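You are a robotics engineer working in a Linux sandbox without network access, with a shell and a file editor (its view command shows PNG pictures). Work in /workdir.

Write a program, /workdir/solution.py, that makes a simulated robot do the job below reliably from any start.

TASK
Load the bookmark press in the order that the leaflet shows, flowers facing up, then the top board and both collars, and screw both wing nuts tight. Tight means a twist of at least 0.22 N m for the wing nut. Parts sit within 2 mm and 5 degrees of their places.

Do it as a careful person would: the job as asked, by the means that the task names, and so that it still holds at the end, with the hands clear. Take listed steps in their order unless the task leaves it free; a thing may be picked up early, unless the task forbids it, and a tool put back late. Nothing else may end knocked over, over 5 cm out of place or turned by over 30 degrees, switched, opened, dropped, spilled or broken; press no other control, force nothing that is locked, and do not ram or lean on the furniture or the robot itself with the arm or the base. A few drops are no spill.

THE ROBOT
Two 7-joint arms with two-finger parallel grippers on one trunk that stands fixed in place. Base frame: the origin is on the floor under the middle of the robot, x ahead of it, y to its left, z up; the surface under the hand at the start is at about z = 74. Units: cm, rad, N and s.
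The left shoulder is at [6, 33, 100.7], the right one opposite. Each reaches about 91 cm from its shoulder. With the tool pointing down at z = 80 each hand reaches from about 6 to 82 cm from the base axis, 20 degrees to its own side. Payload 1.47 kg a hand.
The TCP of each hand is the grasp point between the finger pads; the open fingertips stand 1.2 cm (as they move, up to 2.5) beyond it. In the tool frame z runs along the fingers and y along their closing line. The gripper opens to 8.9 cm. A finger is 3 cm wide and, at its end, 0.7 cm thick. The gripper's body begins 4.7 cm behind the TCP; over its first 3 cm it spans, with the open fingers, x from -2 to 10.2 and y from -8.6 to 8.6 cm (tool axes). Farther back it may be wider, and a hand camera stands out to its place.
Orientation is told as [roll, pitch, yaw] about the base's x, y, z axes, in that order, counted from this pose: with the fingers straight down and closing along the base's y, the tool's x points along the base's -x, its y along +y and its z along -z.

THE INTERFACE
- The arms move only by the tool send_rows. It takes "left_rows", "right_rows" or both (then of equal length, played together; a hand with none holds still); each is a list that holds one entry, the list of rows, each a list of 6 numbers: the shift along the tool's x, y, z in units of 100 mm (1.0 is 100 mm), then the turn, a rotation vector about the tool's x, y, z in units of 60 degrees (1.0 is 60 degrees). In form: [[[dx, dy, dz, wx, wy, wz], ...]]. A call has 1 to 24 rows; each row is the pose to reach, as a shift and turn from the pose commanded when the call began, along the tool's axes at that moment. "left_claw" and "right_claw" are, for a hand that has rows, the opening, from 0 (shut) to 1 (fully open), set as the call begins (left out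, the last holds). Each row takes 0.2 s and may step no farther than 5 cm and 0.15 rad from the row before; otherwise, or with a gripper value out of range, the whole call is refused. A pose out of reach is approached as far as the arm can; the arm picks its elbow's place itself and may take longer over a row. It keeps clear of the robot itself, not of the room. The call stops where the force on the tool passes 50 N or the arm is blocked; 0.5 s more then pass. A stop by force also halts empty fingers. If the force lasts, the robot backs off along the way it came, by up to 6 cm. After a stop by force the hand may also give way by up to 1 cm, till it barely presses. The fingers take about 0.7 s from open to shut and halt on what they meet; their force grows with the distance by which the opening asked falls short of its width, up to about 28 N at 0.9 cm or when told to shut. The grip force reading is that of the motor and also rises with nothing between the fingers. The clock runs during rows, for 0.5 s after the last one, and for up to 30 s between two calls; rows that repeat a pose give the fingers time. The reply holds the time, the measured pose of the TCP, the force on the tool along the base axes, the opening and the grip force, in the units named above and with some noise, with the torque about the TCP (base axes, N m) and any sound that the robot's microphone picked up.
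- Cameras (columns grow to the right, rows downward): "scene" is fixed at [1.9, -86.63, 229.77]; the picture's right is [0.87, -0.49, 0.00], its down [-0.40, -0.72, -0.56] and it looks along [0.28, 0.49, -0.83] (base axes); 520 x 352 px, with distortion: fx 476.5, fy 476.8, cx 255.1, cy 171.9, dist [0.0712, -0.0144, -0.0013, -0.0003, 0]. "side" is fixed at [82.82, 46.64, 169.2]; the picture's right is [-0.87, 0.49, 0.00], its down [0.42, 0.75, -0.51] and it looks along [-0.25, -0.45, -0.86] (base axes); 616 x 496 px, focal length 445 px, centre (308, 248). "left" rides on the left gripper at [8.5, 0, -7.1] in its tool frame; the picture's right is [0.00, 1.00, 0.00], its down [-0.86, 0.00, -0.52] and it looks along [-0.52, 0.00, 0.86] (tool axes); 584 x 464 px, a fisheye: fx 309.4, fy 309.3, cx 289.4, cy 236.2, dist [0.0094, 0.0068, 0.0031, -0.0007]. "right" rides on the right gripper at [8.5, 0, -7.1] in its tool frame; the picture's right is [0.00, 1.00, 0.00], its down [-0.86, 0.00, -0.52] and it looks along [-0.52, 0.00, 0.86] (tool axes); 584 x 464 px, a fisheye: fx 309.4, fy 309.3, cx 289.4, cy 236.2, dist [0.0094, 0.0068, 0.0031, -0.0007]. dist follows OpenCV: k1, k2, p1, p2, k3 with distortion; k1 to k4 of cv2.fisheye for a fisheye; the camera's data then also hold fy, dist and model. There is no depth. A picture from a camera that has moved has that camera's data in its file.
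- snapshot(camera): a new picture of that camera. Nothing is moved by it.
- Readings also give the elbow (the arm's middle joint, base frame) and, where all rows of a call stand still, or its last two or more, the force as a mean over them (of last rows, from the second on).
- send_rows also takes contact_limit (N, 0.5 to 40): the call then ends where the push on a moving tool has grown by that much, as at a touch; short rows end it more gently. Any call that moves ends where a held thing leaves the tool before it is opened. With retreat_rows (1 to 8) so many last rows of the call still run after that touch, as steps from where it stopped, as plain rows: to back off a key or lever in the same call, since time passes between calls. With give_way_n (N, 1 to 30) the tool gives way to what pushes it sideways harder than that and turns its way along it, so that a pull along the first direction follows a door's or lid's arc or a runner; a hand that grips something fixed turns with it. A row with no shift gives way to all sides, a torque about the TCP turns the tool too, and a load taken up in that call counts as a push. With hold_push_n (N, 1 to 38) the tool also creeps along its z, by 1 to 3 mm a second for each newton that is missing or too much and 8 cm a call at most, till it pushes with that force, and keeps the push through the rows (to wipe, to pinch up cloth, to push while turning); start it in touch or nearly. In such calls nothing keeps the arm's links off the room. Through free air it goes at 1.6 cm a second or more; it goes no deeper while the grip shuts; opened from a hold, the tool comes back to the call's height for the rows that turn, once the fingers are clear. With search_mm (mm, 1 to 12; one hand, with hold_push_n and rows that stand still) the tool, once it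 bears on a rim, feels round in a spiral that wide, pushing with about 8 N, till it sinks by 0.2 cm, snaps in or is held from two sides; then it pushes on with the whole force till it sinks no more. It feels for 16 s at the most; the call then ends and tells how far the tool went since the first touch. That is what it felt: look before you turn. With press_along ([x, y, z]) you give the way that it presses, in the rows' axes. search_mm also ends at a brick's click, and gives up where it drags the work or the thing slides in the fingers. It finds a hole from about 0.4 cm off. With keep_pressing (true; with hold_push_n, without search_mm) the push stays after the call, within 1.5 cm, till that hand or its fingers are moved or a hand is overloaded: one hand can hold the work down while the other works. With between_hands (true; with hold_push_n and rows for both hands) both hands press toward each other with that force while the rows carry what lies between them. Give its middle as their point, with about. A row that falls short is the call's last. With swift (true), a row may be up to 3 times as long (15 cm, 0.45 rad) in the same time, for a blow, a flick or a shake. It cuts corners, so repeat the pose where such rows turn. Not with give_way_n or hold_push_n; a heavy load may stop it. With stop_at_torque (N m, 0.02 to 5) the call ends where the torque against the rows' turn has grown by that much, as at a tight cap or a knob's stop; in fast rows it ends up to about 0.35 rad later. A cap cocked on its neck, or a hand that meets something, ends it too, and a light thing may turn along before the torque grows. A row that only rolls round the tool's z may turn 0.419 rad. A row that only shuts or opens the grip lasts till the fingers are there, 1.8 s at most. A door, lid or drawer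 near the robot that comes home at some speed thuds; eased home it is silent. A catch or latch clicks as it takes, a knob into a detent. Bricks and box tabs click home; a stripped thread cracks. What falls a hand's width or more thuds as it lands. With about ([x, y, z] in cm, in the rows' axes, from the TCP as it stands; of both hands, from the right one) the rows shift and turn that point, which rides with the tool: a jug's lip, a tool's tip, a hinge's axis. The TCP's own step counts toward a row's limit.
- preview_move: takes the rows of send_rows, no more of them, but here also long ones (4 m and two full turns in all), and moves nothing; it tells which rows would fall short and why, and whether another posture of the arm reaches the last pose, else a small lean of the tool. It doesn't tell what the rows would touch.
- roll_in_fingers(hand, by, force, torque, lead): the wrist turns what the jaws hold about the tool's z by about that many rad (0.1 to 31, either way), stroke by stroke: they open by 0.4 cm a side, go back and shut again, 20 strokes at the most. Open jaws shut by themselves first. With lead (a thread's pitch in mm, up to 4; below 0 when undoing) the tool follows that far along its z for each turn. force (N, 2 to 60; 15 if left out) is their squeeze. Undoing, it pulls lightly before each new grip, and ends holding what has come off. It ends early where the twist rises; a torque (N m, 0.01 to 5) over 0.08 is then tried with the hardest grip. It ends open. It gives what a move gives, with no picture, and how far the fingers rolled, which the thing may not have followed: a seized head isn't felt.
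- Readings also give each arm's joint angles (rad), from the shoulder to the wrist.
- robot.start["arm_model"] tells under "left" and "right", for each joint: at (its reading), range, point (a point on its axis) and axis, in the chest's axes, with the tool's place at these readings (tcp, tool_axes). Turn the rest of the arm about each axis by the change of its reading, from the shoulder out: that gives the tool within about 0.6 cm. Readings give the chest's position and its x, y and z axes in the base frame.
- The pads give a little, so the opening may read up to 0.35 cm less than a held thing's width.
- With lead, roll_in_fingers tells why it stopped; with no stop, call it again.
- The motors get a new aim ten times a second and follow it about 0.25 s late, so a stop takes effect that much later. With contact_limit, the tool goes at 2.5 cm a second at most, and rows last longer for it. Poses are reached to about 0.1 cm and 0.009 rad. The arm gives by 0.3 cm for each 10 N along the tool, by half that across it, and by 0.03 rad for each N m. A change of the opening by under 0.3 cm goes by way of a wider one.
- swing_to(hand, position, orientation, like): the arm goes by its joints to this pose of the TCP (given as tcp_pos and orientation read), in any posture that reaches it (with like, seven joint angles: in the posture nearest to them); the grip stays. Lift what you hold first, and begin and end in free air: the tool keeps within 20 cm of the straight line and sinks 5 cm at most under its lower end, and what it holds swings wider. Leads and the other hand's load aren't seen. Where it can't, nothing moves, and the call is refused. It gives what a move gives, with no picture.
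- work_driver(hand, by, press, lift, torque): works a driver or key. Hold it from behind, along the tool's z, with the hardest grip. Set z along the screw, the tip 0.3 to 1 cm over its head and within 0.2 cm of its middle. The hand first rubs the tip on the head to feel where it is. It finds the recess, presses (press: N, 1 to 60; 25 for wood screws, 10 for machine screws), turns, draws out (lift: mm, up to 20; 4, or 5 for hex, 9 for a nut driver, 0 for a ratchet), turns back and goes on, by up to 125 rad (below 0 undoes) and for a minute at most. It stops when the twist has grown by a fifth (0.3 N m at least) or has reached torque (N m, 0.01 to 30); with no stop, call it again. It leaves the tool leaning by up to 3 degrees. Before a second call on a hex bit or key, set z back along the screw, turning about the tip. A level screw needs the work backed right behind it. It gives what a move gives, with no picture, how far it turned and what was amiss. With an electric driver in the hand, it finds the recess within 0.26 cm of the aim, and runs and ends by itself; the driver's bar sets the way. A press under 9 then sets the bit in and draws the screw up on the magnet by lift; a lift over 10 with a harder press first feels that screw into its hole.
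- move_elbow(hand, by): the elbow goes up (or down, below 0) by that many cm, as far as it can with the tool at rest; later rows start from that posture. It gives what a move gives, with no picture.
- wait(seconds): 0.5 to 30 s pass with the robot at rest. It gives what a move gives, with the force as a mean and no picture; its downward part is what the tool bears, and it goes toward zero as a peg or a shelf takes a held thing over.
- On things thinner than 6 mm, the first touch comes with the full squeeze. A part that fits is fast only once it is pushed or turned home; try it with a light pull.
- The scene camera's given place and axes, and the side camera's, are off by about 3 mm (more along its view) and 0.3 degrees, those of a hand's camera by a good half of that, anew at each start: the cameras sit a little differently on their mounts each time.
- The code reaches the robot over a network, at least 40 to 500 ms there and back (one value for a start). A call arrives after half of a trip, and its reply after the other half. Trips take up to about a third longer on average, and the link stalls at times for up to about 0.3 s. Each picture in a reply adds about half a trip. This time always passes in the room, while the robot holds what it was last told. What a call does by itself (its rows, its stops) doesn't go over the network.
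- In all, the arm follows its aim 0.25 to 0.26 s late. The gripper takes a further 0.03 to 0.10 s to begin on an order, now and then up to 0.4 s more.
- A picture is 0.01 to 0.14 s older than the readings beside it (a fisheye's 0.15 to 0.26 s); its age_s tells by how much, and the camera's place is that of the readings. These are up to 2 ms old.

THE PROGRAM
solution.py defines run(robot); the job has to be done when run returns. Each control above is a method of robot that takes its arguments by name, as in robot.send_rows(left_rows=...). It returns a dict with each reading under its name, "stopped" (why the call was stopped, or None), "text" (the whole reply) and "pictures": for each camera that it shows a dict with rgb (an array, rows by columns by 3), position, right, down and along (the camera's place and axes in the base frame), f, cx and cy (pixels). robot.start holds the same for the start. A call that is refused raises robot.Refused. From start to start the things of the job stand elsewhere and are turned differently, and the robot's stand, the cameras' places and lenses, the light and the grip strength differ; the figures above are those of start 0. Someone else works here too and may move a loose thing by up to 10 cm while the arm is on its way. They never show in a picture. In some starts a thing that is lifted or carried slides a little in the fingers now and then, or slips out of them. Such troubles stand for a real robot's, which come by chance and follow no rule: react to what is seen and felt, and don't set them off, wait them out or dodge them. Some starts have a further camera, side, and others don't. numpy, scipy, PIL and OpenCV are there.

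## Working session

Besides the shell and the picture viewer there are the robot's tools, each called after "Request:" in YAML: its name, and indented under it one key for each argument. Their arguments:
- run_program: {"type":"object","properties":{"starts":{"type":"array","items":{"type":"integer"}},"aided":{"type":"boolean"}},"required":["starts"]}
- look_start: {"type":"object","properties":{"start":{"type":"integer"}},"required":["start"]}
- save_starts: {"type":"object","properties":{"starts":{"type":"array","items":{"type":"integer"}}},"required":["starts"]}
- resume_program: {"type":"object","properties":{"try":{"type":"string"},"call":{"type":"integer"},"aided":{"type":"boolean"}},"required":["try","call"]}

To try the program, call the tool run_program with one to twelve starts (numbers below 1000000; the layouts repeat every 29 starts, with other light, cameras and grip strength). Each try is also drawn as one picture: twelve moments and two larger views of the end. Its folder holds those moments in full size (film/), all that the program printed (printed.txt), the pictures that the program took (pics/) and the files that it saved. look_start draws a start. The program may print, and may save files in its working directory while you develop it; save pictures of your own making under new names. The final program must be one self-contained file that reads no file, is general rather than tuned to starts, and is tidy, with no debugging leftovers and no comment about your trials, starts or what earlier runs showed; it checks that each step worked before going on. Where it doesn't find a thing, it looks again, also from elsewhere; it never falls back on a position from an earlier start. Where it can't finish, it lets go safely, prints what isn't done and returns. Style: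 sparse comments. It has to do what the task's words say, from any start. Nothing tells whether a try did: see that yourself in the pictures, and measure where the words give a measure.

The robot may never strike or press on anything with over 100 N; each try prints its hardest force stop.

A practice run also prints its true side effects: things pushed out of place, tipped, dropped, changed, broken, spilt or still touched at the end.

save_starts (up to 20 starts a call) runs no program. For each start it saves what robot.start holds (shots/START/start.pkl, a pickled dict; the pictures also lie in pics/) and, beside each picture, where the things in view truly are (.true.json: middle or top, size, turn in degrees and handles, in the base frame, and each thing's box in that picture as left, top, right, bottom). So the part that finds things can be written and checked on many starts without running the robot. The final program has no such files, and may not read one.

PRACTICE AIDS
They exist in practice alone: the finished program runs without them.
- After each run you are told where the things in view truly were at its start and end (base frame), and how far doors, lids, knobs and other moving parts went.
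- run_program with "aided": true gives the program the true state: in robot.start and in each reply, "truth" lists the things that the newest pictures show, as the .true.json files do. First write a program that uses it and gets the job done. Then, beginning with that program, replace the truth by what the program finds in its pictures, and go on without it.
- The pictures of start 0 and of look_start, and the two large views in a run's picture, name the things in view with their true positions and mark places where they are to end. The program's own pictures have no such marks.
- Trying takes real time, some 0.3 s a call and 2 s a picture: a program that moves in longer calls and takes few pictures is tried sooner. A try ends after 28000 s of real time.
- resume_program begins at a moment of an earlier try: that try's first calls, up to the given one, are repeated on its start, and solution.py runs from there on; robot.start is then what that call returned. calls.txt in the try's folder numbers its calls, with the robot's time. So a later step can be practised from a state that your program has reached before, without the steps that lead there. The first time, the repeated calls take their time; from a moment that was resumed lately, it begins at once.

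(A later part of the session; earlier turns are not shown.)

```bash
cd /workdir; cat src/b_see.py
```

```text
# ---------------------------------------------------------------- seeing


class View:
    """A hand camera's picture. `fix` is that camera's mounting error, shared by its views."""

    def __init__(self, picture, fix, tool, opening):
        self.rgb, self.fix, self.tool = picture["rgb"].astype(np.float32), fix, tool
        u, _, v = np.linalg.svd(np.array([picture[k] for k in ("right", "down", "along")], float).T)
        self.given = Pose(picture["position"], u @ v)
        self.focal = vec(picture["f"], picture.get("fy", picture["f"]))
        self.centre = vec(picture["cx"], picture["cy"])
        self.lens = np.r_[np.array(picture["dist"])[3::-1], 1]
        rows, cols = np.indices(self.rgb.shape[:2])
        self.free = (np.hypot(cols - self.centre[0], rows - self.centre[1]) < 325).astype(np.uint8)
        self.free = cv2.copyMakeBorder(self.free[3:-3, 3:-3], 3, 3, 3, 3, cv2.BORDER_CONSTANT, value=0)
        inner, tip = opening / 2, fingertip(opening)
        self.hide(tool.at(grid([-2, 2], [-4, 0, 4], [-4.4, -6])))
        for side in (-1, 1):
            self.hide(tool.at(grid([-1.65, 1.65], [side * (inner - 0.1), side * (inner + 1.1)], [tip, tip - 4.5])))
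            knuckle = grid([-1.7, 1.7], [side * inner, side * (inner + 2.0)], [tip - 3.9])
            self.hide(tool.at(np.r_[knuckle, grid([-1.7, 1.7], [side * 2.5, side * 7.5], [-5.0, -6.0])]))

    @property
    def camera(self):
        return self.given * Pose(self.fix[:3], rot(*self.fix[3:]))

    def pixel(self, points):
        q = self.camera.local(points)
        r = np.hypot(q[..., 0], q[..., 1]) + 1e-9
        angle = np.minimum(np.arctan2(r, q[..., 2]), 1.5)
        return q[..., :2] * (angle * np.polyval(self.lens, angle ** 2) / r)[..., None] * self.focal + self.centre

    def hide(self, points):
        cv2.fillConvexPoly(self.free, cv2.convexHull(self.pixel(points).round().astype(np.int32)), 0)

    def read(self, image, pixels):
        pixels = pixels.astype(np.float32)
        return cv2.remap(image, pixels[..., 0], pixels[..., 1], cv2.INTER_LINEAR)

    def sees(self, points):
        return self.read(self.free, self.pixel(points)[None])[0] > 0

    def colours(self, points):
        """Log colours at those of the points that are in sight."""
        return np.log(self.read(self.rgb, self.pixel(points)[None])[0][self.sees(points)] + 10)


def line(a, b, count):
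    a, b = np.array(a, float), np.array(b, float)
    return a + (b - a) * ((np.arange(count) + 0.5) / count)[:, None], np.tile((b - a) / norm(b - a), (count, 1))


def arc(x, z, radius, count, middle=0.0, span=2 * np.pi):
    a = middle + span * ((np.arange(count) + 0.5) / count - 0.5)
    return np.c_[x + radius * np.cos(a), radius * np.sin(a), 0 * a + z], np.c_[-np.sin(a), np.cos(a), 0 * a]


def flanks(x, low, high, radius, eye, count):
    side = radius * heading(np.arctan2(eye[1], eye[0] - x) + np.pi / 2)
    return [line(vec(x, 0, low) + s * side, vec(x, 0, high) + s * side, count) for s in (-1, 1)]


def outline(kind, eye):
    """A part's edges as seen from `eye`, in its own axes: features of (points, tangents)."""
    if kind == "tip":
        return [arc(0, 0, TIP_R, 20)]
    if kind == "studs":
        return [arc(x, STUD_TOP, TIP_R, 16) if abs(eye[0] - x) + abs(eye[1]) < 0.45 * (eye[2] - STUD_TOP)
                else join(flanks(x, STUD_TOP - 1.6, STUD_TOP - 0.1, STUD_R, eye, 10)) for x in (-STUD_X, STUD_X)]
    length, width, height = SIZE[kind]
    facing = np.arctan2(eye[1], eye[0])
    if kind == "rest":
        return [join([line([x + d, y - 4, height], [x + d, y + 4, height], 8)
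                      for x in (-RAIL_X, RAIL_X) for d in (-0.38, 0.38)]) for y in SLOTS]
    if kind == "collar":
        return [arc(0, height, 1.0, 32), arc(0, height, 0.35, 14)]
    if kind == "nut":
        hub = [arc(0, HUB_TOP, HUB_R, 20, s * np.pi / 2, 2.4) for s in (-1, 1)]
        foot = [arc(0, 0, HUB_R, 5, facing + s * 0.7, 0.6) for s in (-1, 1)]
        wings = [[line([s * 0.7, y, 1.2], [s * 1.2, y, 2.0], 3) for y in (-0.15, 0.15)]
                 + [line([s * 1.2, y, 2.05], [s * 1.8, y, 2.0], 4) for y in (-0.15, 0.15)] for s in (-1, 1)]
        return [join(hub), join(foot)] + [join(w) for w in wings]
    bevel = 0.05 * (height > 1)
    x, y = length / 2 - bevel, width / 2 - bevel
    features = []
    for s in (-1, 1):
        for a, b, count, outside in (([-x + 0.3, s * y], [x - 0.3, s * y], 32, s * eye[1] > y),
                                     ([s * x, -y + 0.3], [s * x, y - 0.3], 14, s * eye[0] > x)):
            z = height / 2 if outside and height < 1 else height - bevel / 2
            features.append(line(a + [z], b + [z], count))
    if kind == "base":
        return features + outline("studs", eye)
    return features + [arc(s * STUD_X, height, HOLE_R, 12) for s in (-1, 1)]


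def join(features):
    return tuple(np.concatenate(part) for part in zip(*features))


def match_edges(view, thing, reach, faintest=0.03):
    """Searches `reach` pixels across each edge. Gives points, pixel errors, their gradients and features."""
    features = outline(thing.kind, thing.pose.local(view.camera.p))
    label = np.concatenate([np.full(len(f[0]), i) for i, f in enumerate(features)])
    local, tangents = join(features)
    points = thing.pose.at(local)
    pixels = view.pixel(points)
    slope = np.stack([view.pixel(points + 0.01 * axis) - pixels for axis in np.eye(3)], -1) / 0.01
    along = np.einsum("nij,nj->ni", slope, tangents @ thing.pose.R.T)
    along /= norm(along)[:, None] + 1e-9
    across = along[:, ::-1] * [1, -1]
    steps = np.arange(-reach - 1, reach + 1.01, 0.5)
    probes = pixels[:, None] + across[:, None] * steps[:, None]
    profile = sum(view.read(view.rgb, probes + k * along[:, None]) for k in (-0.8, 0, 0.8)) / 3
    strength = norm(tint((profile[:, 2:] - profile[:, :-2]) / (profile.mean(1, keepdims=True) + 25)))
    a, b, c = strength[:, :-2], strength[:, 1:-1], strength[:, 2:]
    peaks = np.sqrt(b) * (b >= a) * (b > c) * np.exp(-0.8 * (steps[2:-2] / reach) ** 2)
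    pick = np.arange(len(points)), peaks.argmax(1)
    error = steps[2:-2][pick[1]] + 0.25 * (a - c)[pick] / np.minimum((a - 2 * b + c)[pick], -1e-6)
    error[(b[pick] < faintest) | (peaks[pick] == 0)] = 99
    seen = view.read(view.free, probes[:, [0, len(steps) // 2, -1]]).all(1)
    return points[seen], error[seen], np.einsum("ni,nij->nj", across, slope)[seen], label[seen]


def tint(change):
    """Weighs a relative change of colour: hue counts for more than brightness, which the wood grain varies."""
    return 1.4 * (change - 0.55 * change.mean(-1, keepdims=True))


def support(view, thing):
    """For each feature in sight, the share of it that the picture bears out."""
    _, error, _, label = match_edges(view, thing, 3, 0.055)
    return {i: np.mean(abs(error[label == i]) < 1.1) for i in set(label) if (label == i).sum() > 4}


def pose_rows(points, gradient, pose):
    return np.c_[gradient @ pose.R, np.cross(points - pose.p, gradient) @ pose.R]


def weights(error, reach):
    return (abs(error) < 50) / (1 + (error / (0.25 * reach)) ** 2) / 0.6 ** 2


def upright(shift, turn):
    return vec(shift, shift, 0.005, 0.001, 0.001, turn)


# How far a part may be off its guessed pose, along and about its own axes.
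FLAT = vec(9, 9, 0.01, 0.001, 0.001, 1)
LOOSE = vec(9, 9, 1, 0.3, 0.1, 1)
FALLEN = vec(9, 9, 2, 0.4, 0.2, 1)
IN_JAWS = vec(1.5, 0.1, 0.3, 0.002, 0.15, 0.02)


def refine(views, thing, slack=FLAT, reaches=(7, 7, 5, 4, 3, 2, 2)):
    """Fits the part's pose to the edges in the pictures."""
    thing, total = thing.put(thing.pose), np.zeros(6)
    for reach in reaches:
        points, error, gradient, _ = join([match_edges(view, thing, reach) for view in views])
        rows, w = pose_rows(points, gradient, thing.pose), weights(error, reach)
        stiffness = np.diag(1 / slack ** 2)
        step = np.linalg.solve(rows.T * w @ rows + stiffness + np.eye(6), rows.T * w @ error - stiffness @ total)
        thing.pose, total = thing.pose * Pose(step[:3], rot(*step[3:])), total + step
    return thing


def calibrate(views, things):
    """Adjusts both cameras' mounting errors together with the poses of level parts."""
    fixes = list({id(v.fix): v.fix for v in views}.values())
    slot = {id(f): 6 * i for i, f in enumerate(fixes + things)}
    slack = np.r_[np.tile([0.3] * 3 + [0.004] * 3, len(fixes)), np.tile(FLAT / 3, len(things))]
    total = np.r_[np.concatenate(fixes), np.zeros(6 * len(things))]
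    for reach in (8, 7, 6, 5, 4, 3, 3, 2, 2, 2):
        lhs, rhs = np.diag(1 / slack ** 2), -total / slack ** 2
        for view, thing in itertools.product(views, things):
            points, error, gradient, _ = match_edges(view, thing, reach)
            rows = np.c_[-pose_rows(points, gradient, view.camera), pose_rows(points, gradient, thing.pose)]
            index = np.r_[slot[id(view.fix)] + np.arange(6), slot[id(thing)] + np.arange(6)]
            w = weights(error, reach)
            lhs[np.ix_(index, index)] += rows.T * w @ rows
            rhs[index] += rows.T * w @ error
        steps = np.linalg.solve(lhs, rhs).reshape(-1, 6)
        total += steps.ravel()
        for fix, step in zip(fixes, steps):
            fix += step
        for thing, step in zip(things, steps[len(fixes):]):
            thing.pose = thing.pose * Pose(step[:3], rot(*step[3:]))


class Plan:
    """A picture redrawn from above at height z, as a field of edge directions."""
    PAD = 45

    def __init__(self, view, z, cell, soft):
        self.z, self.cell = z, cell
        eye = view.camera.p
        span = min(48.0, 2.0 * (eye[2] - z))
        low, high = np.maximum(eye[:2] - span, [15, -75]), np.minimum(eye[:2] + span, [108, 75])
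        x, y = np.meshgrid(*(np.arange(a, b, cell) for a, b in zip(low, high)))
        self.points = np.stack([x, y, 0 * x + z], -1)
        pixels = view.pixel(self.points)
        seen = view.read(view.free, pixels) * (norm(self.points[..., :2] - eye[:2]) < span)
        self.seen = cv2.erode(seen, np.ones((3, 3))) > 0
        image = cv2.GaussianBlur(view.read(cv2.GaussianBlur(view.rgb, (0, 0), 0.6), pixels), (0, 0), 0.7)
        image = tint(np.log(image + 25))
        slope = (cv2.Sobel(image, -1, 0, 1) - 1j * cv2.Sobel(image, -1, 1, 0)) / 8
        field = (slope ** 2).sum(-1) / ((abs(slope) ** 2).sum(-1) + soft ** 2) * self.seen
        self.field = [np.pad(cv2.GaussianBlur(part.astype(np.float32), (0, 0), 0.6), self.PAD)
                      for part in (field.real, field.imag)]

    def response(self, points, tangents):
        """How well a feature fits at each place of the plan."""
        rows, cols = self.seen.shape
        total = np.zeros((rows, cols), np.float32)
        for (j, i), (x, y) in zip(np.rint(points[:, :2] / self.cell).astype(int) + self.PAD, tangents[:, :2]):
            c, s = (part[i:i + rows, j:j + cols] for part in self.field)
            total += cv2.addWeighted(c, x * x - y * y, s, 2 * x * y, 0)
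        return np.maximum(total / len(points), 0) + 0.03

    def candidates(self, features, yaws, floor, apart):
        """The places and yaws at which all the features fit, best first."""
        maps = np.array([np.prod([self.response(p @ rot(0, 0, yaw).T, t @ rot(0, 0, yaw).T) for p, t in features], 0)
                         for yaw in yaws])
        best = maps.max(0) ** (1 / len(features))
        peaks = (best > floor) & (best == cv2.dilate(best, np.ones((int(apart / self.cell) | 1,) * 2)))
        found = [(best[i, j], self.points[i, j], yaws[maps[:, i, j].argmax()]) for i, j in np.argwhere(peaks)]
        return sorted(found, key=lambda f: -f[0])[:16]


PLATE_YAWS = np.arange(60) * np.pi / 60


def rectangle(kind):
    x, y = SIZE[kind][0] / 2, SIZE[kind][1] / 2
    return ([line([-x, s * y, 0], [x, s * y, 0], 14) for s in (-1, 1)]
            + [line([s * x, -y, 0], [s * x, y, 0], 6) for s in (-1, 1)])


def hues(colours):
    """Green and blue against red."""
    return colours[..., 1] - colours[..., 0], colours[..., 2] - colours[..., 0]


def plate_kind(view, pose, height):
    """Tells the plates apart by their flowers and colour. None if too little of the face is in sight."""
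    face, middle, rims = (view.colours(pose.at(grid(np.linspace(-x, x, 40), ys, [height])))
                          for x, ys in ((7.5, np.linspace(-2, 2, 11)), (3, [-0.5, 0, 0.5]), (3, [-2.3, 2.3])))
    if len(face) < 300 or min(len(middle), len(rims)) < 40:
        return None
    green, blue = hues(face)
    if np.mean((green < -0.25) & (blue > green + 0.35)) > 0.1:
        return "white"
    leaves = np.mean((green > 0.05) & (blue < green - 0.25))
    if np.percentile(blue, 40) > -0.3 and np.mean(blue < green - 0.3) > 0.03:
        return "pink" if leaves > 0.11 else "blue"
    if leaves > 0.11:
        return "pink"
    if np.median(middle[:, 1]) < np.median(rims[:, 1]) - 0.35:
        return "board"
    if np.median(face[:, 0]) > np.log(255):
        return "glare"
    return "felt" if np.median(blue) > -0.45 else "card"


def quality(view, thing, hidden=0):
    """The share of the part's outline that the picture bears out; 0 if more than `hidden` features are unseen."""
    shares = list(support(view, thing).values())
    if len(shares) < len(outline(thing.kind, UP)) - hidden:
        return 0.0
    return float(np.mean(shares))


def borne_out(view, plate):
    return quality(view, plate, hidden=2) > 0.75 and min(support(view, plate).values()) > 0.25


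def misfit(views, thing):
    return np.minimum(abs(np.concatenate([match_edges(view, thing, 3)[1] for view in views])), 1.5).mean()


def lay_flat(views, thing):
    """Refits a plate as lying level, if it nearly does so on the table or on a rest."""
    for z in (TABLE, TABLE + RAIL_TOP):
        if abs(thing.pose.p[2] - z) < 0.5 and thing.pose.tilt < 0.2:
            flat = refine(views, thing.put(level(*thing.pose.p[:2], z, thing.pose.yaw)), FLAT, (5, 4, 3, 2, 2))
            if misfit(views, flat) < misfit(views, thing) + 0.08:
                return flat
    return thing


def best_fit(views, guesses, reaches):
    """The best of the fits from these guesses and from the last one rolled, since a side may pass for an edge."""
    pivot = Pose([0, 0, guesses[-1].size[2]])
    rolled = [guesses[-1].put(guesses[-1].pose * pivot * Pose([0, 0, 0], rot(roll, 0, 0)) * pivot.inv())
              for roll in (-0.24, -0.12, 0.12, 0.24)]
    fits = [refine(views, guess, LOOSE, reaches) for guess in guesses + rolled]
    return lay_flat(views, max(fits, key=lambda fit: sum(quality(view, fit, 4) for view in views)))


def fit_plate(view, guess):
    """The plate that lies about as the guess does, of whatever kind its face shows; None if there is none."""
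    guess = refine([view], guess, LOOSE, (4, 4, 3, 3, 2, 2))
    kind = quality(view, guess) > 0.7 and plate_kind(view, guess.pose, guess.size[2])
    if kind not in ORDER:
        return None
    plate = Thing(kind, guess.pose * Pose([0, 0, guess.size[2] - SIZE[kind][2]]))
    plate = lay_flat([view], refine([view], plate, LOOSE, (4, 3, 3, 2, 2)))
    plate.score = quality(view, plate)
    whole = plate.score > 0.8 and min(support(view, plate).values()) > 0.3
    return plate if whole and -1.2 < plate.body(30)[:, 2].min() - TABLE < 2.8 else None


def spot_plates(view):
    plan, found = Plan(view, TABLE + 1.6, 0.3, 0.07), []
    for score, p, yaw in plan.candidates(rectangle("card"), PLATE_YAWS, 0.24, 2.5):
        shapes = [("card", 0)] + [("board", roll) for roll in either_way(0.3) if score > 0.35]
        fits = (fit_plate(view, Thing(kind, level(*p, yaw) * Pose([0, 0, -SIZE[kind][2]], rot(roll, 0, 0))))
                for kind, roll in shapes)
        found += itertools.islice(filter(None, fits), 1)
    return distinct(found)


def spot_fallen(views, kind, about):
    """Plates near a place that may be of that kind, the likeliest first: lying, leaning or propped on a stud."""
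    found = []
    postures = {TABLE + 2: grid(either_way(0.55), [0], [0]), TIP_Z - 1.5: grid([0], either_way(0.35), [0])}
    for view, (z, tilts) in itertools.product(views, postures.items()):
        places = Plan(view, z, 0.3, 0.07).candidates(rectangle(kind), PLATE_YAWS, 0.12, 1.8)
        for (_, p, yaw), tilt in itertools.product(places, tilts):
            if norm((p - about)[:2]) < 16:
                guess = Thing(kind, level(*p, yaw) * Pose([0, 0, -0.4], rot(*tilt)))
                plate = refine(views, guess, FALLEN, (16, 14, 12, 10, 8, 6, 4, 3, 2))
                plate.score = np.mean([quality(other, plate, 3) for other in views])
                if plate.score > 0.65:
                    found.append(plate)
    ranked = []
    for plate in (lay_flat(views, plate) for plate in distinct(found, coincide)):
        faces = [plate_kind(view, plate.pose, plate.size[2]) for view in views]
        if kind in faces or 2 * sum(face in PLAIN for face in faces) > len(faces):
            plate.face_down = kind not in (*faces, *PLAIN)
            ranked.append((norm((plate.pose.p - about)[:2]) - 20 * faces.count(kind), plate))
    return [plate for _, plate in sorted(ranked, key=lambda entry: entry[0])]


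def looks_like(view, plate):
    """False if the face is that of another kind of plate. Bare wood, card and felt may look alike."""
    alike = PLAIN if plate.kind in (*PLAIN, "base") else (plate.kind,)
    return plate_kind(view, plate.pose, plate.size[2]) in (None, *alike)


def spot_press(view, kind="base", z=TABLE):
    """The press, by its uppermost part, which is of that kind and has its underside at z."""
    plan, found = Plan(view, z + SIZE[kind][2], 0.3, 0.07), []
    for _, p, yaw in plan.candidates(rectangle(kind), PLATE_YAWS, 0.24, 2.5):
        top = refine([view], Thing(kind, level(*p[:2], z, yaw)), FLAT, (5, 4, 3, 3, 2, 2))
        studs = 1.0 if kind == "board" else quality(view, Thing("studs", top.pose.raised_to(TABLE)), 1)
        top.score = (2 * edge_share(view, top) + studs) / 3
        if top.score > 0.75 and looks_like(view, top):
            found.append(top)
    return distinct(found)


def edge_share(view, plate):
    """How well the picture bears out a plate's sides and ends, of which one may be out of sight."""
    shares = [share for feature, share in support(view, plate).items() if feature < 4]
    return float(np.mean(shares)) if len(shares) > 2 else 0.0


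def spot_tip(view, expected, reach=0.45):
    """Where the bright tip of a stud is, seen from above; None if it isn't near the expected place."""
    shifts = grid(*[np.arange(-reach, reach + 0.01, 0.03)] * 2, [0])
    disc, rim = (view.read(view.rgb, view.pixel(expected + shifts[:, None] + ring)).min(-1) for ring in
                 (np.r_[arc(0, 0, 0.16, 10)[0], arc(0, 0, 0.06, 3)[0]], arc(0, 0, 0.275, 16)[0]))
    score = np.log((np.percentile(disc, 20, axis=1) + 20) / (np.percentile(rim, 75, axis=1) + 20))
    tip = refine([view], Thing("tip", Pose(expected + shifts[score.argmax()])), FLAT, (2, 2, 2))
    debug("tip", tip.pose.p - expected, score.max(), quality(view, tip))  #DBG
    return tip.pose.p if score.max() > 0.15 and score.max() + quality(view, tip) > 0.8 else None


def wing_yaw(view, nut):
    """The yaw at which the most grey lies where the tops of the wings would be."""
    tops = np.array([[s * x, 0, z] for s in (-1, 1) for x, z in ((0.9, 1.6), (1.1, 1.9), (1.35, 2.1), (1.6, 2.05))])
    yaws = np.arange(45) * np.pi / 45
    points = np.array([(nut.pose * level(0, 0, 0, yaw)).at(tops) for yaw in yaws])
    blue = np.log(view.read(view.rgb, view.pixel(points)) + 10) @ vec(-0.7, 0, 1)
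    return yaws[blue.mean(1).argmax()]


def small_kind(view, p):
    """Whether the ring round `p` is brass or steel, as against what lies about it."""
    ring, about = view.colours(p + arc(0, 0, 0.52, 16)[0]), view.colours(p + arc(0, 0, 2.3, 24)[0])
    if len(ring) < 12 or len(about) < 12:
        return None
    green, blue = hues(np.median(ring, 0))
    table_green, table_blue = hues(np.median(about, 0))
    if not (-0.55 < table_green < -0.03 and table_blue < -0.15):
        return None
    if np.median(ring[:, :2]) > np.log(255):
        return "glare"
    if blue - green < table_blue - table_green - 0.12 or (green > table_green + 0.1 and blue < green - 0.3):
        return "collar"
    return "nut" if blue > table_blue + 0.2 and blue > -0.45 else None


def fit_small(view, kind, p, reaches):
    part = Thing(kind, level(*p))
    if kind == "nut":
        part.pose = level(*p, wing_yaw(view, part))
    return refine([view], part, FLAT, reaches)


def spot_small(view, z=TABLE):
    """The collars and nuts that stand at that height."""
    plan, found = Plan(view, z + 0.95, 0.12, 0.1), []
    for kind, radius in (("collar", 1.0), ("nut", HUB_R)):
        rings = [arc(0, 0, radius, 8, a, np.pi / 2) for a in np.arange(4) * np.pi / 2] + [arc(0, 0, 0.33, 8)]
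        for score, p, _ in plan.candidates(rings, [0], 0.3, 1.5):
            if small_kind(view, p) in (kind, "glare"):
                part = fit_small(view, kind, [*p[:2], z], (3, 3, 2, 2))
                part.score = score + 0.3 * quality(view, part)
                if part.score > 0.55:
                    found.append(part)
    return distinct(found)


# A wing's outline, and the pitch and roll of a nut that stands, lies on its side, rests on its wings or is upturned.
WING = ((0.65, 0.9), (0.95, 2.1), (1.55, 2.1), (1.82, 1.75), (1.8, 1.35), (1.15, 0.35), (0.735, 0.15))
POSTURES = ((0, 0), (1.57, 0), (1.57, 0.3), (1.57, -0.3), (2.03, 0), (np.pi, 0))


def steel(view, xs, ys):
    """How grey the picture is over that grid, at the height of a nut's middle, and where it shows the grid."""
    pixels = view.pixel(grid(xs, ys, [TABLE + 0.8]).reshape(len(xs), len(ys), 3))
    return hues(np.log(view.read(view.rgb, pixels) + 10))[1], view.read(view.free, pixels)


def steel_spots(views):
    """The places at which two of the pictures show something small and grey."""
    xs, ys, near = np.arange(25, 95, 0.25), np.arange(-60, 60, 0.25), np.ones((17, 17))
    maps = [np.zeros((len(xs), len(ys)))]
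    for grey, seen in (steel(view, xs, ys) for view in views):
        maps.append(cv2.morphologyEx(cv2.GaussianBlur(grey, (0, 0), 2), cv2.MORPH_TOPHAT, near) * cv2.erode(seen, near))
    score = np.sort(maps, 0)[-2]
    return [vec(xs[i], ys[j], TABLE) for i, j in np.argwhere((score > 0.15) & (score == cv2.dilate(score, near)))]


def nut_solids(pitch, roll, yaw):
    """The hub and wings of a nut that lies so, with the middle between its wing tips over the origin."""
    hub = np.r_[arc(0, 0, HUB_R, 14)[0], arc(0, HUB_TOP, HUB_R, 14)[0]]
    wings = np.array([(x, y, z) for y, z in WING for x in (-0.15, 0.15)])
    R = rot(0, 0, yaw) @ rot(0, pitch, 0) @ rot(0, 0, roll)
    solids = [(points - 1.4 * UP) @ R.T for points in (hub, wings, wings * [1, -1, 1])]
    return [points - np.concatenate(solids)[:, 2].min() * UP for points in solids]


def match_nut(views, p, cell=0.1, half=28):
    """The nut near `p` whose silhouettes fit the pictures best. The wings of a toppled one point along its x."""
    offsets, best = cell * np.arange(-half - 16, half + 17), Thing("nut", Pose(p))
    patches = [(view.camera.p - p, *steel(view, p[0] + offsets, p[1] + offsets)) for view in views]
    patches = [(eye / eye[2], grey) for eye, grey, seen in patches if seen[half:-half, half:-half].all()]
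    for (pitch, roll), yaw in itertools.product(POSTURES if patches else (), np.arange(30) * np.pi / 15):
        fit, solids = 0, nut_solids(pitch, roll, yaw)
        for ray, grey in patches:
            stencil = np.zeros((2 * half + 1,) * 2, np.float32)
            for points in solids:
                shadow = (points - (points[:, 2:] - 0.8) * ray)[:, 1::-1] / cell + half
                cv2.fillConvexPoly(stencil, cv2.convexHull(np.rint(shadow).astype(np.int32)), 1)
            fit += cv2.matchTemplate(grey, stencil, cv2.TM_CCOEFF_NORMED) / len(patches)
        if fit.max() > best.score:
            x, y = p[:2] + offsets[half:][list(np.unravel_index(fit.argmax(), fit.shape))]
            kind, turn = ("toppled nut", 0) if pitch else ("nut", np.pi / 2)
            best = Thing(kind, level(x, y, TABLE, yaw + turn), fit.max())
            best.pitch = pitch, roll, len(patches)  #DBG
    patches and debug("match", p, best.kind, best.pose.p, best.pose.yaw, best.score, getattr(best, "pitch", ""))  #DBG
    return best


def same_place(a, b):
    return a.small == b.small and norm((a.pose.p - b.pose.p)[:2]) < (1.5 if a.small else 3.5)


def coincide(a, b):
    return norm(a.pose.p - b.pose.p) < 0.8 and abs(wrap(a.pose.yaw - b.pose.yaw, np.pi)) < 0.06


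def distinct(things, same=same_place):
    """Keeps the best of those that claim the same place."""
    kept = []
    for thing in sorted(things, key=lambda t: -t.score):
        if not any(same(thing, other) for other in kept):
            kept.append(thing)
    return kept


def spot_rests(views, plates):
    """The rests under the plates that lie on rails."""
    rests = []
    for plate in plates:
        if abs(plate.pose.p[2] - TABLE - RAIL_TOP) < 0.15 and plate.pose.tilt < 0.02:
            for y in SLOTS:
                rest = Thing("rest", (plate.pose * Pose([0, -y, 0])).raised_to(TABLE))
                slots = rest.pose.at(grid([0], SLOTS, [RAIL_TOP]))
                shares = [support(view, rest) for view in views]
                rest.score = sum(2.0 if min(norm(p.pose.p - slot) for p in plates) < 0.8
                                 else np.mean([s[i] for s in shares if i in s] or [0]) for i, slot in enumerate(slots))
                rests.append(rest)
    kept = []
    for rest in sorted(rests, key=lambda t: -t.score):
        if rest.score > 4.5 and all(norm(rest.pose.p - other.pose.p) > 27 for other in kept):
            kept.append(rest)
    return kept


def spot_leaflet(views):
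    """The middle of the leaflet's lower edge: a long step from wood to white paper."""
    cell = 0.5
    x, y = np.meshgrid(np.arange(60, 105, cell), np.arange(-65, 65, cell))
    white, count = np.zeros(x.shape), np.full(x.shape, 0.1)
    for view in views:
        pixels = view.pixel(np.stack([x, y, 0 * x + TABLE], -1))
        seen = view.read(view.free, pixels)
        white += seen * (hues(np.log(view.read(view.rgb, pixels) + 10))[1] > -0.33)
        count += seen
    best, edge, beside = (0.5, None), np.arange(-20.5, 21, cell), [-24, -23, -22, 22, 23, 24]
    for yaw in np.linspace(-0.3, 0.3, 21):
        kernel = np.zeros((111, 111))
        for xs, ys, weight in (([0.5, 1], edge, 1), ([-0.5, -1], edge, -0.7), ([0.5, 1], beside, -0.3)):
            index = np.rint(level(0, 0, 0, yaw).at(grid(xs, ys, [0]))[:, 1::-1] / cell).astype(int) + 55
            np.add.at(kernel, tuple(index.T), weight / len(index))
        score = cv2.filter2D(white / count, -1, kernel, borderType=cv2.BORDER_CONSTANT)
        if score.max() > best[0]:
            best = score.max(), level(x.flat[score.argmax()], y.flat[score.argmax()], TABLE, yaw)
    return best[1]
```

```bash
cd /workdir; cat src/c_arm.py; cat dev/x_mix.py
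```

```text
# ---------------------------------------------------------------- moving


GIVE, SPLAY = 0.05, 0.027  # cm per N of downward push: up, and away from the shoulder
TWIST_RANGE, FINGER_TAPER = 2.5, 0.38


def head_and_lean(R):
    lean = rot_onto(-UP, R[:, 2])
    x = lean.T @ R[:, 0]
    return np.arctan2(x[1], x[0]), rotvec(lean)


def turn_between(a, b):
    return norm(rotvec(a.R.T @ b.R))


class Arm:
    def __init__(self, robot, side):
        self.robot, self.side, self.reply = robot, side, robot.start
        self.sign = 1 if side == "left" else -1
        self.shoulder = vec(6, 33 * self.sign, 100.7)
        self.home = pointing_down([27, 46 * self.sign, 102], 0.55 * self.sign)
        self.fix = np.zeros(6)
        self.aim, self.doubt, self.push = self.pose, np.full(3, 0.01), 0.0
        self.dead_ends = []
        self.held, self.held_width = None, 0.0

    def reading(self, name):
        return np.array(self.reply[f"{self.side}_{name}"], float)

    @property
    def pose(self):
        turn = Rotation.from_euler("xyz", self.reading("orientation")).as_matrix()
        return Pose(self.reading("tcp_pos"), turn @ np.diag([-1.0, 1, -1]))

    @property
    def opening(self):
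        return float(self.reading("opening"))

    @property
    def elbow_sag(self):
        """How far the elbow has swung from its highest place."""
        axis = self.pose.at([0, 0, -24.7]) - self.shoulder
        top, now = np.cross(axis, UP), np.cross(axis, self.reading("elbow") - self.shoulder)
        return np.arctan2(norm(np.cross(top, now)), top @ now)

    def bearing(self, p):
        return np.arctan2(p[..., 1] - self.shoulder[1], p[..., 0] - self.shoulder[0])

    def twist(self, p, R):
        """The last joint's angle, nearly: how far the camera is turned from pointing away from the shoulder."""
        return wrap(np.arctan2(R[..., 1, 0], R[..., 0, 0]) - self.bearing(p))

    def spare_reach(self, p, R):
        z = R[..., 2]
        wrist = p - 24.7 * z - self.shoulder
        along = (wrist * z).sum(-1)
        return 64.88 - np.hypot(along, norm(wrist - along[..., None] * z) - 7.6)

    def reaches(self, p, R, spare=0.7):
        possible = (self.spare_reach(p, R) > spare) & (abs(self.twist(p, R)) < TWIST_RANGE)
        for pose in self.dead_ends:
            possible &= (norm(p - pose.p) > 4) | ((R * pose.R).sum((-2, -1)) < 2.9)
        return possible & (norm((p - self.shoulder)[..., :2]) > 24)

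    def can_be_at(self, tool, rise, boxes, cloud, gap=0.25):
        """Whether the pose, and the one that much above it, are within reach and clear of the cloud."""
        way = [tool, tool.moved(rise * UP)]
        return all(self.reaches(pose.p, pose.R) and clearance(pose, boxes, cloud) > gap for pose in way)

    def is_at(self, pose):
        return norm(self.pose.p - pose.p) < 0.9 and turn_between(self.pose, pose) < 0.04

    def steps(self, start, end, stride=4.5, ease=False):
        """A straight way, on which the wrist turns the way that keeps it from its stop."""
        ends = []
        for pose in (start, end):
            head, lean = head_and_lean(pose.R)
            ends.append(np.r_[pose.p, self.bearing(pose.p) + wrap(head - self.bearing(pose.p)), lean])
        change = ends[1] - ends[0]
        count = np.ceil(max(1, norm(change[:3]) / stride, (abs(change[3]) + norm(change[4:])) / 0.14))
        slowing = count - 0.5 ** np.arange(1, 6) if ease and norm(change[:3]) > 0.5 * count else []
        way = ends[0] + change * np.r_[np.arange(1, count), slowing, count][:, None] / count
        return [Pose(q[:3], rot(*q[4:]) @ pointing_down(q[:3], q[3]).R) for q in way]

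    def follow(self, aim, scatter, unsure=0.0):
        """Keeps track of the commanded pose, from which rows count. The readings scatter about it."""
        off, load = self.pose.p - aim.p, max(0.0, norm(self.reading("ft_force")) - 2)
        self.doubt += np.square(unsure) + 2e-5 + (norm(off) > 0.9 + GIVE * load)
        share = self.doubt / (self.doubt + scatter ** 2 + (0.3 * load) ** 2)
        self.doubt *= 1 - share
        turn = rotvec(self.pose.R @ aim.R.T)
        turned = norm(turn) > 0.012 + 0.05 * norm(self.reading("wrist_torque"))
        self.aim = Pose(aim.p + share * off, rot(*turn * (1 if turned else share[0])) @ aim.R)

    def play(self, poses, opening=None, **options):
        """Sends the poses as rows; gives the reason if they were stopped or fell short."""
        if opening is not None:
            options[f"{self.side}_claw"] = float(np.clip(opening / FULL_OPENING, 0, 1))
        before, self.push = self.push, options.get("hold_push_n", 0.0)
        if self.push:
            splay = SPLAY * (self.push - before) * heading(self.bearing(self.aim.p))
            poses = [pose.moved(-min(1, 0.4 * row) * splay) for row, pose in enumerate(poses, 1)]
        for first in range(0, len(poses), 24):
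            part = poses[first:first + 24]
            rows = [self.aim.inv() * pose for pose in part]
            numbers = [np.r_[row.p / 10, rotvec(row.R) / (np.pi / 3)].tolist() for row in rows]
            self.reply = self.robot.send_rows(**{f"{self.side}_rows": [numbers]}, **options)
            stopped = self.reply["stopped"]
            debug_move(self, part, options)  #DBG
            if stopped and "row's line" not in stopped:
                self.aim, self.doubt, self.push = self.pose, np.full(3, 1e-3), 0.0
            elif stopped or self.push:
                push = self.reading("ft_force")[2]
                self.follow(part[-1].raised_to(self.pose.p[2] - GIVE * push), 0.06, (0.06 + 0.03 * push) * UP)
            else:
                strides = norm(np.diff([np.zeros(3)] + [row.p for row in rows], axis=0))
                scatter, unsure = (0.06 + 0.05 * strides[-4:].max(), 0.035) if strides.any() else (0.2, 0.0)
                self.follow(part[-1], scatter, unsure)
                stopped = None if self.is_at(part[-1]) or not strides.any() else "fell short"
            if self.held and (stopped or self.opening < 0.7 * self.held_width):
                self.check_hold()
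            if stopped:
                return stopped
        return None

    def rest(self, seconds=0.5):
        self.reply = self.robot.wait(seconds=seconds)

    def check_hold(self):
        self.rest()
        if self.opening < (0.15 if self.held.small else 4):
            where, self.held = (self.pose * self.held.pose).p, None
            raise Lost(where)

    def go(self, *corners, opening=None, stride=4.5, **options):
        poses = [self.aim]
        for corner in corners:
            poses += self.steps(poses[-1], corner, stride, ease=corner is corners[-1]) + [corner]
        return self.play(poses[1:], opening, **options)

    def rise(self, height, **options):
        return self.go(self.aim.moved(height * UP), **options)

    def feel_to(self, *corners, limit=4.0):
        """Moves slowly and stops at a touch."""
        return self.go(*corners, stride=0.4, contact_limit=limit)

    def roll(self, angle, step, pause=0, opening=None, **options):
        """Turns the upright hand clockwise, as seen from above."""
        angles = np.linspace(0, -angle, int(np.ceil(abs(angle) / step)) + 1)[1:]
        return self.play([self.aim] * pause + [self.aim.turned(a) for a in angles], opening, **options)

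    def wriggle(self):
        """Rubs what it holds round in small circles, pressing lightly, so that it finds its way onto a stud."""
        shifts = [0.17 * np.sin(np.pi * t) * heading(8 * np.pi * t) for t in np.linspace(0, 1, 24)]
        self.play([self.aim.moved(shift) for shift in shifts], hold_push_n=2.5)

    def bear_down(self, push, sideways=0.0):
        """Presses down, and shifts so that the level part of the push comes nearer to `sideways`."""
        shift = 0.02 * (self.reading("ft_force") + sideways) * [1, 1, 0]
        self.play([self.aim.moved(shift)] * 3, hold_push_n=push)

    def ease_off(self):
        """Takes the push away by degrees, so that nothing springs aside."""
        while self.push > 3:
            self.bear_down(max(1.0, self.push - 6))
        self.go(Pose(self.pose.p, self.aim.R))

    def set_jaws(self, opening):
        self.play([self.aim] * 4, opening)

    def shut_on(self, grip):
        """Shuts in two stages, so that fingers which miss the part, and grow longer, don't ram the table."""
        for opening in (0.7 * grip.width, 0):
            self.set_jaws(opening)
            if not 0.8 * grip.width - 0.3 < self.opening < grip.width + (3 if grip.skew else 0.4):
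                return False
        return True

    def let_go(self, opening):
        self.held = None
        self.set_jaws(opening)

    def raise_elbow(self):
        self.reply = self.robot.move_elbow(hand=self.side, by=20)
        debug("elbow", self.elbow_sag, self.pose.p - self.aim.p, self.reply["text"][:200])  #DBG
        self.follow(self.aim, 0.1, 0.06)

    def swing_home(self):
        euler = Rotation.from_matrix(self.home.R @ np.diag([-1.0, 1, -1])).as_euler("xyz")
        self.reply = self.robot.swing_to(hand=self.side, position=self.home.p.tolist(), orientation=euler.tolist(),
                                         like=[-0.55, 0, 0, 2, 0, 1.2, 0])
        self.follow(self.home, 0.1)

    def look(self):
        picture = self.robot.snapshot(camera=self.side)["pictures"][self.side]
        debug_look(self)  #DBG
        return View(picture, self.fix, self.pose, self.opening)


def hand_boxes(opening, held=None):
    """The gripper, and what it holds, as boxes: (pose in the tool's axes, low corner, high corner)."""
    tip, inner = fingertip(opening), opening / 2
    boxes = [([-2.2, -8.6, -8], [2.2, 8.6, -4.7]), ([0, -4.5, -12], [10.2, 4.5, -4.7]), ([-5, -6, -27], [9, 6, -7.7]),
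             ([-1.6, -inner - 2.2, -5], [1.6, inner + 2.2, tip - 3.7]),
             ([-1.5, inner, -4], [1.5, inner + 0.75, tip]), ([-1.5, -inner - 0.75, -4], [1.5, -inner, tip])]
    boxes = [(Pose([0, 0, 0]), vec(*low), vec(*high)) for low, high in boxes]
    for side in (-1, 1):
        back = Pose([0, side * (inner + 0.4), tip], rot(side * FINGER_TAPER, 0, 0))
        boxes.append((back, vec(-1.5, -0.3, -4), vec(1.5, 0.3, -0.2)))
    return boxes + [part_box(held)] if held else boxes


def part_box(thing):
    half = np.array(thing.size[:2]) / 2
    return thing.pose, np.r_[-half, 0], np.r_[half, STUD_TOP]


def clearance(tool, boxes, cloud):
    """The least distance from the boxes, riding on the tool, to the points of the cloud."""
    near = tool.local(cloud[(abs(cloud[:, :2] - tool.p[:2]) < 26).all(1)])
    gaps = [9.0]
    for pose, low, high in boxes if len(near) else ():
        points = pose.local(near)
        gaps.append(norm(np.maximum(np.maximum(low - points, points - high), 0)).min())
    return min(gaps)


def room_round(thing, cloud):
    return clearance(thing.pose, [part_box(Thing(thing.kind, Pose([0, 0, 0])))], cloud)


def finger_corners(opening):
    return grid([-1.5, 1.5], [-opening / 2 - 0.7, -opening / 2, opening / 2, opening / 2 + 0.7], [fingertip(opening)])


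class Grip:
    """A way to hold a part: the tool's pose in the part's axes. Only a plain one will do to fit the part."""

    def __init__(self, kind, cost, head, lean=0.0, roll=0.0, skew=0.0, offset=0.0, depth=0.0):
        length, width, height = SIZE[kind]
        across = {"collar": 2.0, "nut": 3.8 if abs(skew) > 1 else 1.4}.get(kind, width)
        self.cost, self.head, self.skew, self.width = cost, head, skew, across
        self.plain = not (roll or skew) and (lean <= 0.2 and abs(offset) <= 2.5 if length > 5 else not (lean or offset))
        if length > 5:
            self.opening = min(FULL_OPENING, (width + 3 * abs(np.sin(skew))) / np.cos(skew) + 1.4)
        else:
            self.opening = 5.6 if skew else across + 2.0
        R = pointing_down([0, 0, 0], head + skew, lean, roll).R
        bite = R @ vec(-1.5 * min(1, lean / 0.6), 0, fingertip(across))
        lowest = (grid([-1.5], [-across / 2, across / 2], [fingertip(across)]) @ R.T)[:, 2].max()
        self.pose = Pose(offset * heading(head) + [-bite[0], -bite[1], height - depth - lowest], R)
        self.feet = self.pose.at(np.r_[finger_corners(across), finger_corners(self.opening)])


@functools.lru_cache(None)
def grips(kind):
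    """All the grips for a kind of part, the best first."""
    leans, height = (0, 0.1, 0.2, 0.35, 0.5, 0.65, 0.8, 0.95), SIZE[kind][2]
    if kind == "collar":
        ways = [Grip(kind, 4 * lean + abs(offset), head, lean, offset=offset, depth=0.85)
                for head in np.arange(24) * np.pi / 12 for lean in leans for offset in either_way(0.7)]
    elif kind == "nut":
        ways = [Grip(kind, 4 * lean + 3 * abs(skew), head, lean, skew=skew, depth=1.9) for head in (0, np.pi)
                for lean in leans for skew in either_way(0.25, 0.5, 1.35, 1.57)]
    elif kind == "toppled nut":
        ways = [Grip(kind, 2 * lean, head, lean, offset=(1 - lean) / 2, depth=1.48)
                for head, lean in ((0, 0), (0, 0.15), (np.pi, 0.95), (0, 0.35), (0, 0.65), (0, 0.95))]
    else:
        depths = (height - 0.2, 0.65, 0.35) if height > 1 else (height + 0.35, height - 0.03)
        rolls, skews, offsets = either_way(0.08, 0.2, 0.4), either_way(0.2, 0.4, 0.55), either_way(2.3, 4.5, 6.5)
        ways = []
        for head, lean, roll, skew, offset, depth in grid((0, np.pi), leans, rolls, skews, offsets, depths):
            cost = 3 * lean + 9 * abs(roll) + 7 * abs(skew) + 0.2 * abs(offset) + 2 * (depths[0] - depth)
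            if cost < 10.5 and (abs(roll) < 0.3 or not skew):
                ways.append(Grip(kind, cost, head, lean, roll, skew, offset, depth))
    ways.sort(key=lambda way: way.cost)
    return ways, np.array([way.pose.p for way in ways]), np.array([way.pose.R for way in ways])


_T = dict(last={}, left={}, mode=0)
def _start_no():
    import re
    m = re.search(r'start(\d+)', os.getcwd())
    return int(m.group(1)) if m else 1
_rng = np.random.default_rng(_start_no())
_STAGES = set(_rng.choice(8, 2, replace=False).tolist())
def _look(self):
    r = self.robot.snapshot(camera=self.side); debug_look(self)
    tr = r.get('truth') or []
    tr = tr.get('things', tr) if isinstance(tr, dict) else tr
    for name in _T.get('watch', ()):
        s = [(t['name'][-3:], [round(c, 2) for c in t['centre']], round(t.get('yaw', 0))) for t in tr if t['name'].startswith(name)]
        if s and s != _T['last'].get(name): debug('TRUTH', s); _T['last'][name] = s
    return View(r["pictures"][self.side], self.fix, self.pose, self.opening)
Arm.look = _look
_shoves = Job.shoves
def shoves(self, thing):
    orig, gen = Arm.can_be_at, _shoves(self, thing)
    if _T['mode'] == 2 and not any(coincide(b, thing) for _, b in self.nudged): return
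    n = 0
    while True:
        if _T['mode'] == 1: Arm.can_be_at = lambda s, tool, *a, **k: tool.tilt > 0.1 and orig(s, tool, *a, **k)
        try: r = next(gen, None)
        finally: Arm.can_be_at = orig
        if r is None: break
        n += 1
        yield r
    if not n and _T['mode'] == 1: yield from _shoves(self, thing)
Job.shoves = shoves
_fetch = Job.fetch
def fetch(self, kind):
    _T['watch'] = [dict(card='corr', board='top', collar='brass', nut='wing').get(kind, kind)]
    arm = _fetch(self, kind); key = len(self.steps); stage = 12 - key
    if stage in _STAGES and key not in _T['left']:
        for _ in range(30):
            seat = self.seat_for(arm, kind, arm.held.pose)
            where = seat.raised_to(TIP_Z + 0.6) * level(_rng.uniform(-4, 4), _rng.choice([-1, 1]) * _rng.uniform(3.1, 3.9), 0, _rng.uniform(-.06, .06))
            tool = where * arm.held.pose.inv()
            if arm.reaches(tool.p, tool.R): break
        self.arrive(arm, tool); _T['left'][key] = 0; _T['mode'] = int(_rng.choice([1, 1, 1, 2]))
        debug('INJECT', kind, where.p, 'base', self.base.pose.local(where.p), 'mode', _T['mode'])
        arm.let_go(8.8)
        raise Lost(where.p)
    if kind == 'nut' and _T['left'].setdefault(key, 2):
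        cloud = self.cloud()
        for _ in range(400):
            s = self.base.pose.p + _rng.uniform(5, 22) * heading(_rng.uniform(0, 6.28))
            tool = pointing_down(s + _rng.uniform(7.5, 10) * UP, arm.bearing(s) + _rng.uniform(-1.7, 1.7), 0, _rng.choice([-1, 1]) * _rng.uniform(.9, 1.25))
            if 38 < s[0] < 76 and norm((cloud - s)[:, :2]).min() > 4 and arm.reaches(tool.p, tool.R, 3) and arm.can_be_at(tool, 4, hand_boxes(8.8), cloud, 1.5) and norm((tool.at([0, 0, -25]) - arm.shoulder)[:2]) > 30 and tool.at([0, 0, -25])[0] > 28 and tool.at([0, 0, -25])[0] < 70: break
        else: return arm
        up = pointing_down(s + 18 * UP, arm.bearing(s)); self.arrive(arm, up); _T['left'][key] -= 1
        if not arm.go(tool.raised_to(up.p[2]), tool):
            debug('INJECT', kind, s)
            arm.let_go(8.0); arm.rest(1.0); arm.go(tool.raised_to(up.p[2]), up)
            raise Lost(s)
        arm.go(tool.raised_to(up.p[2]), up)
    return arm
Job.fetch = fetch
```

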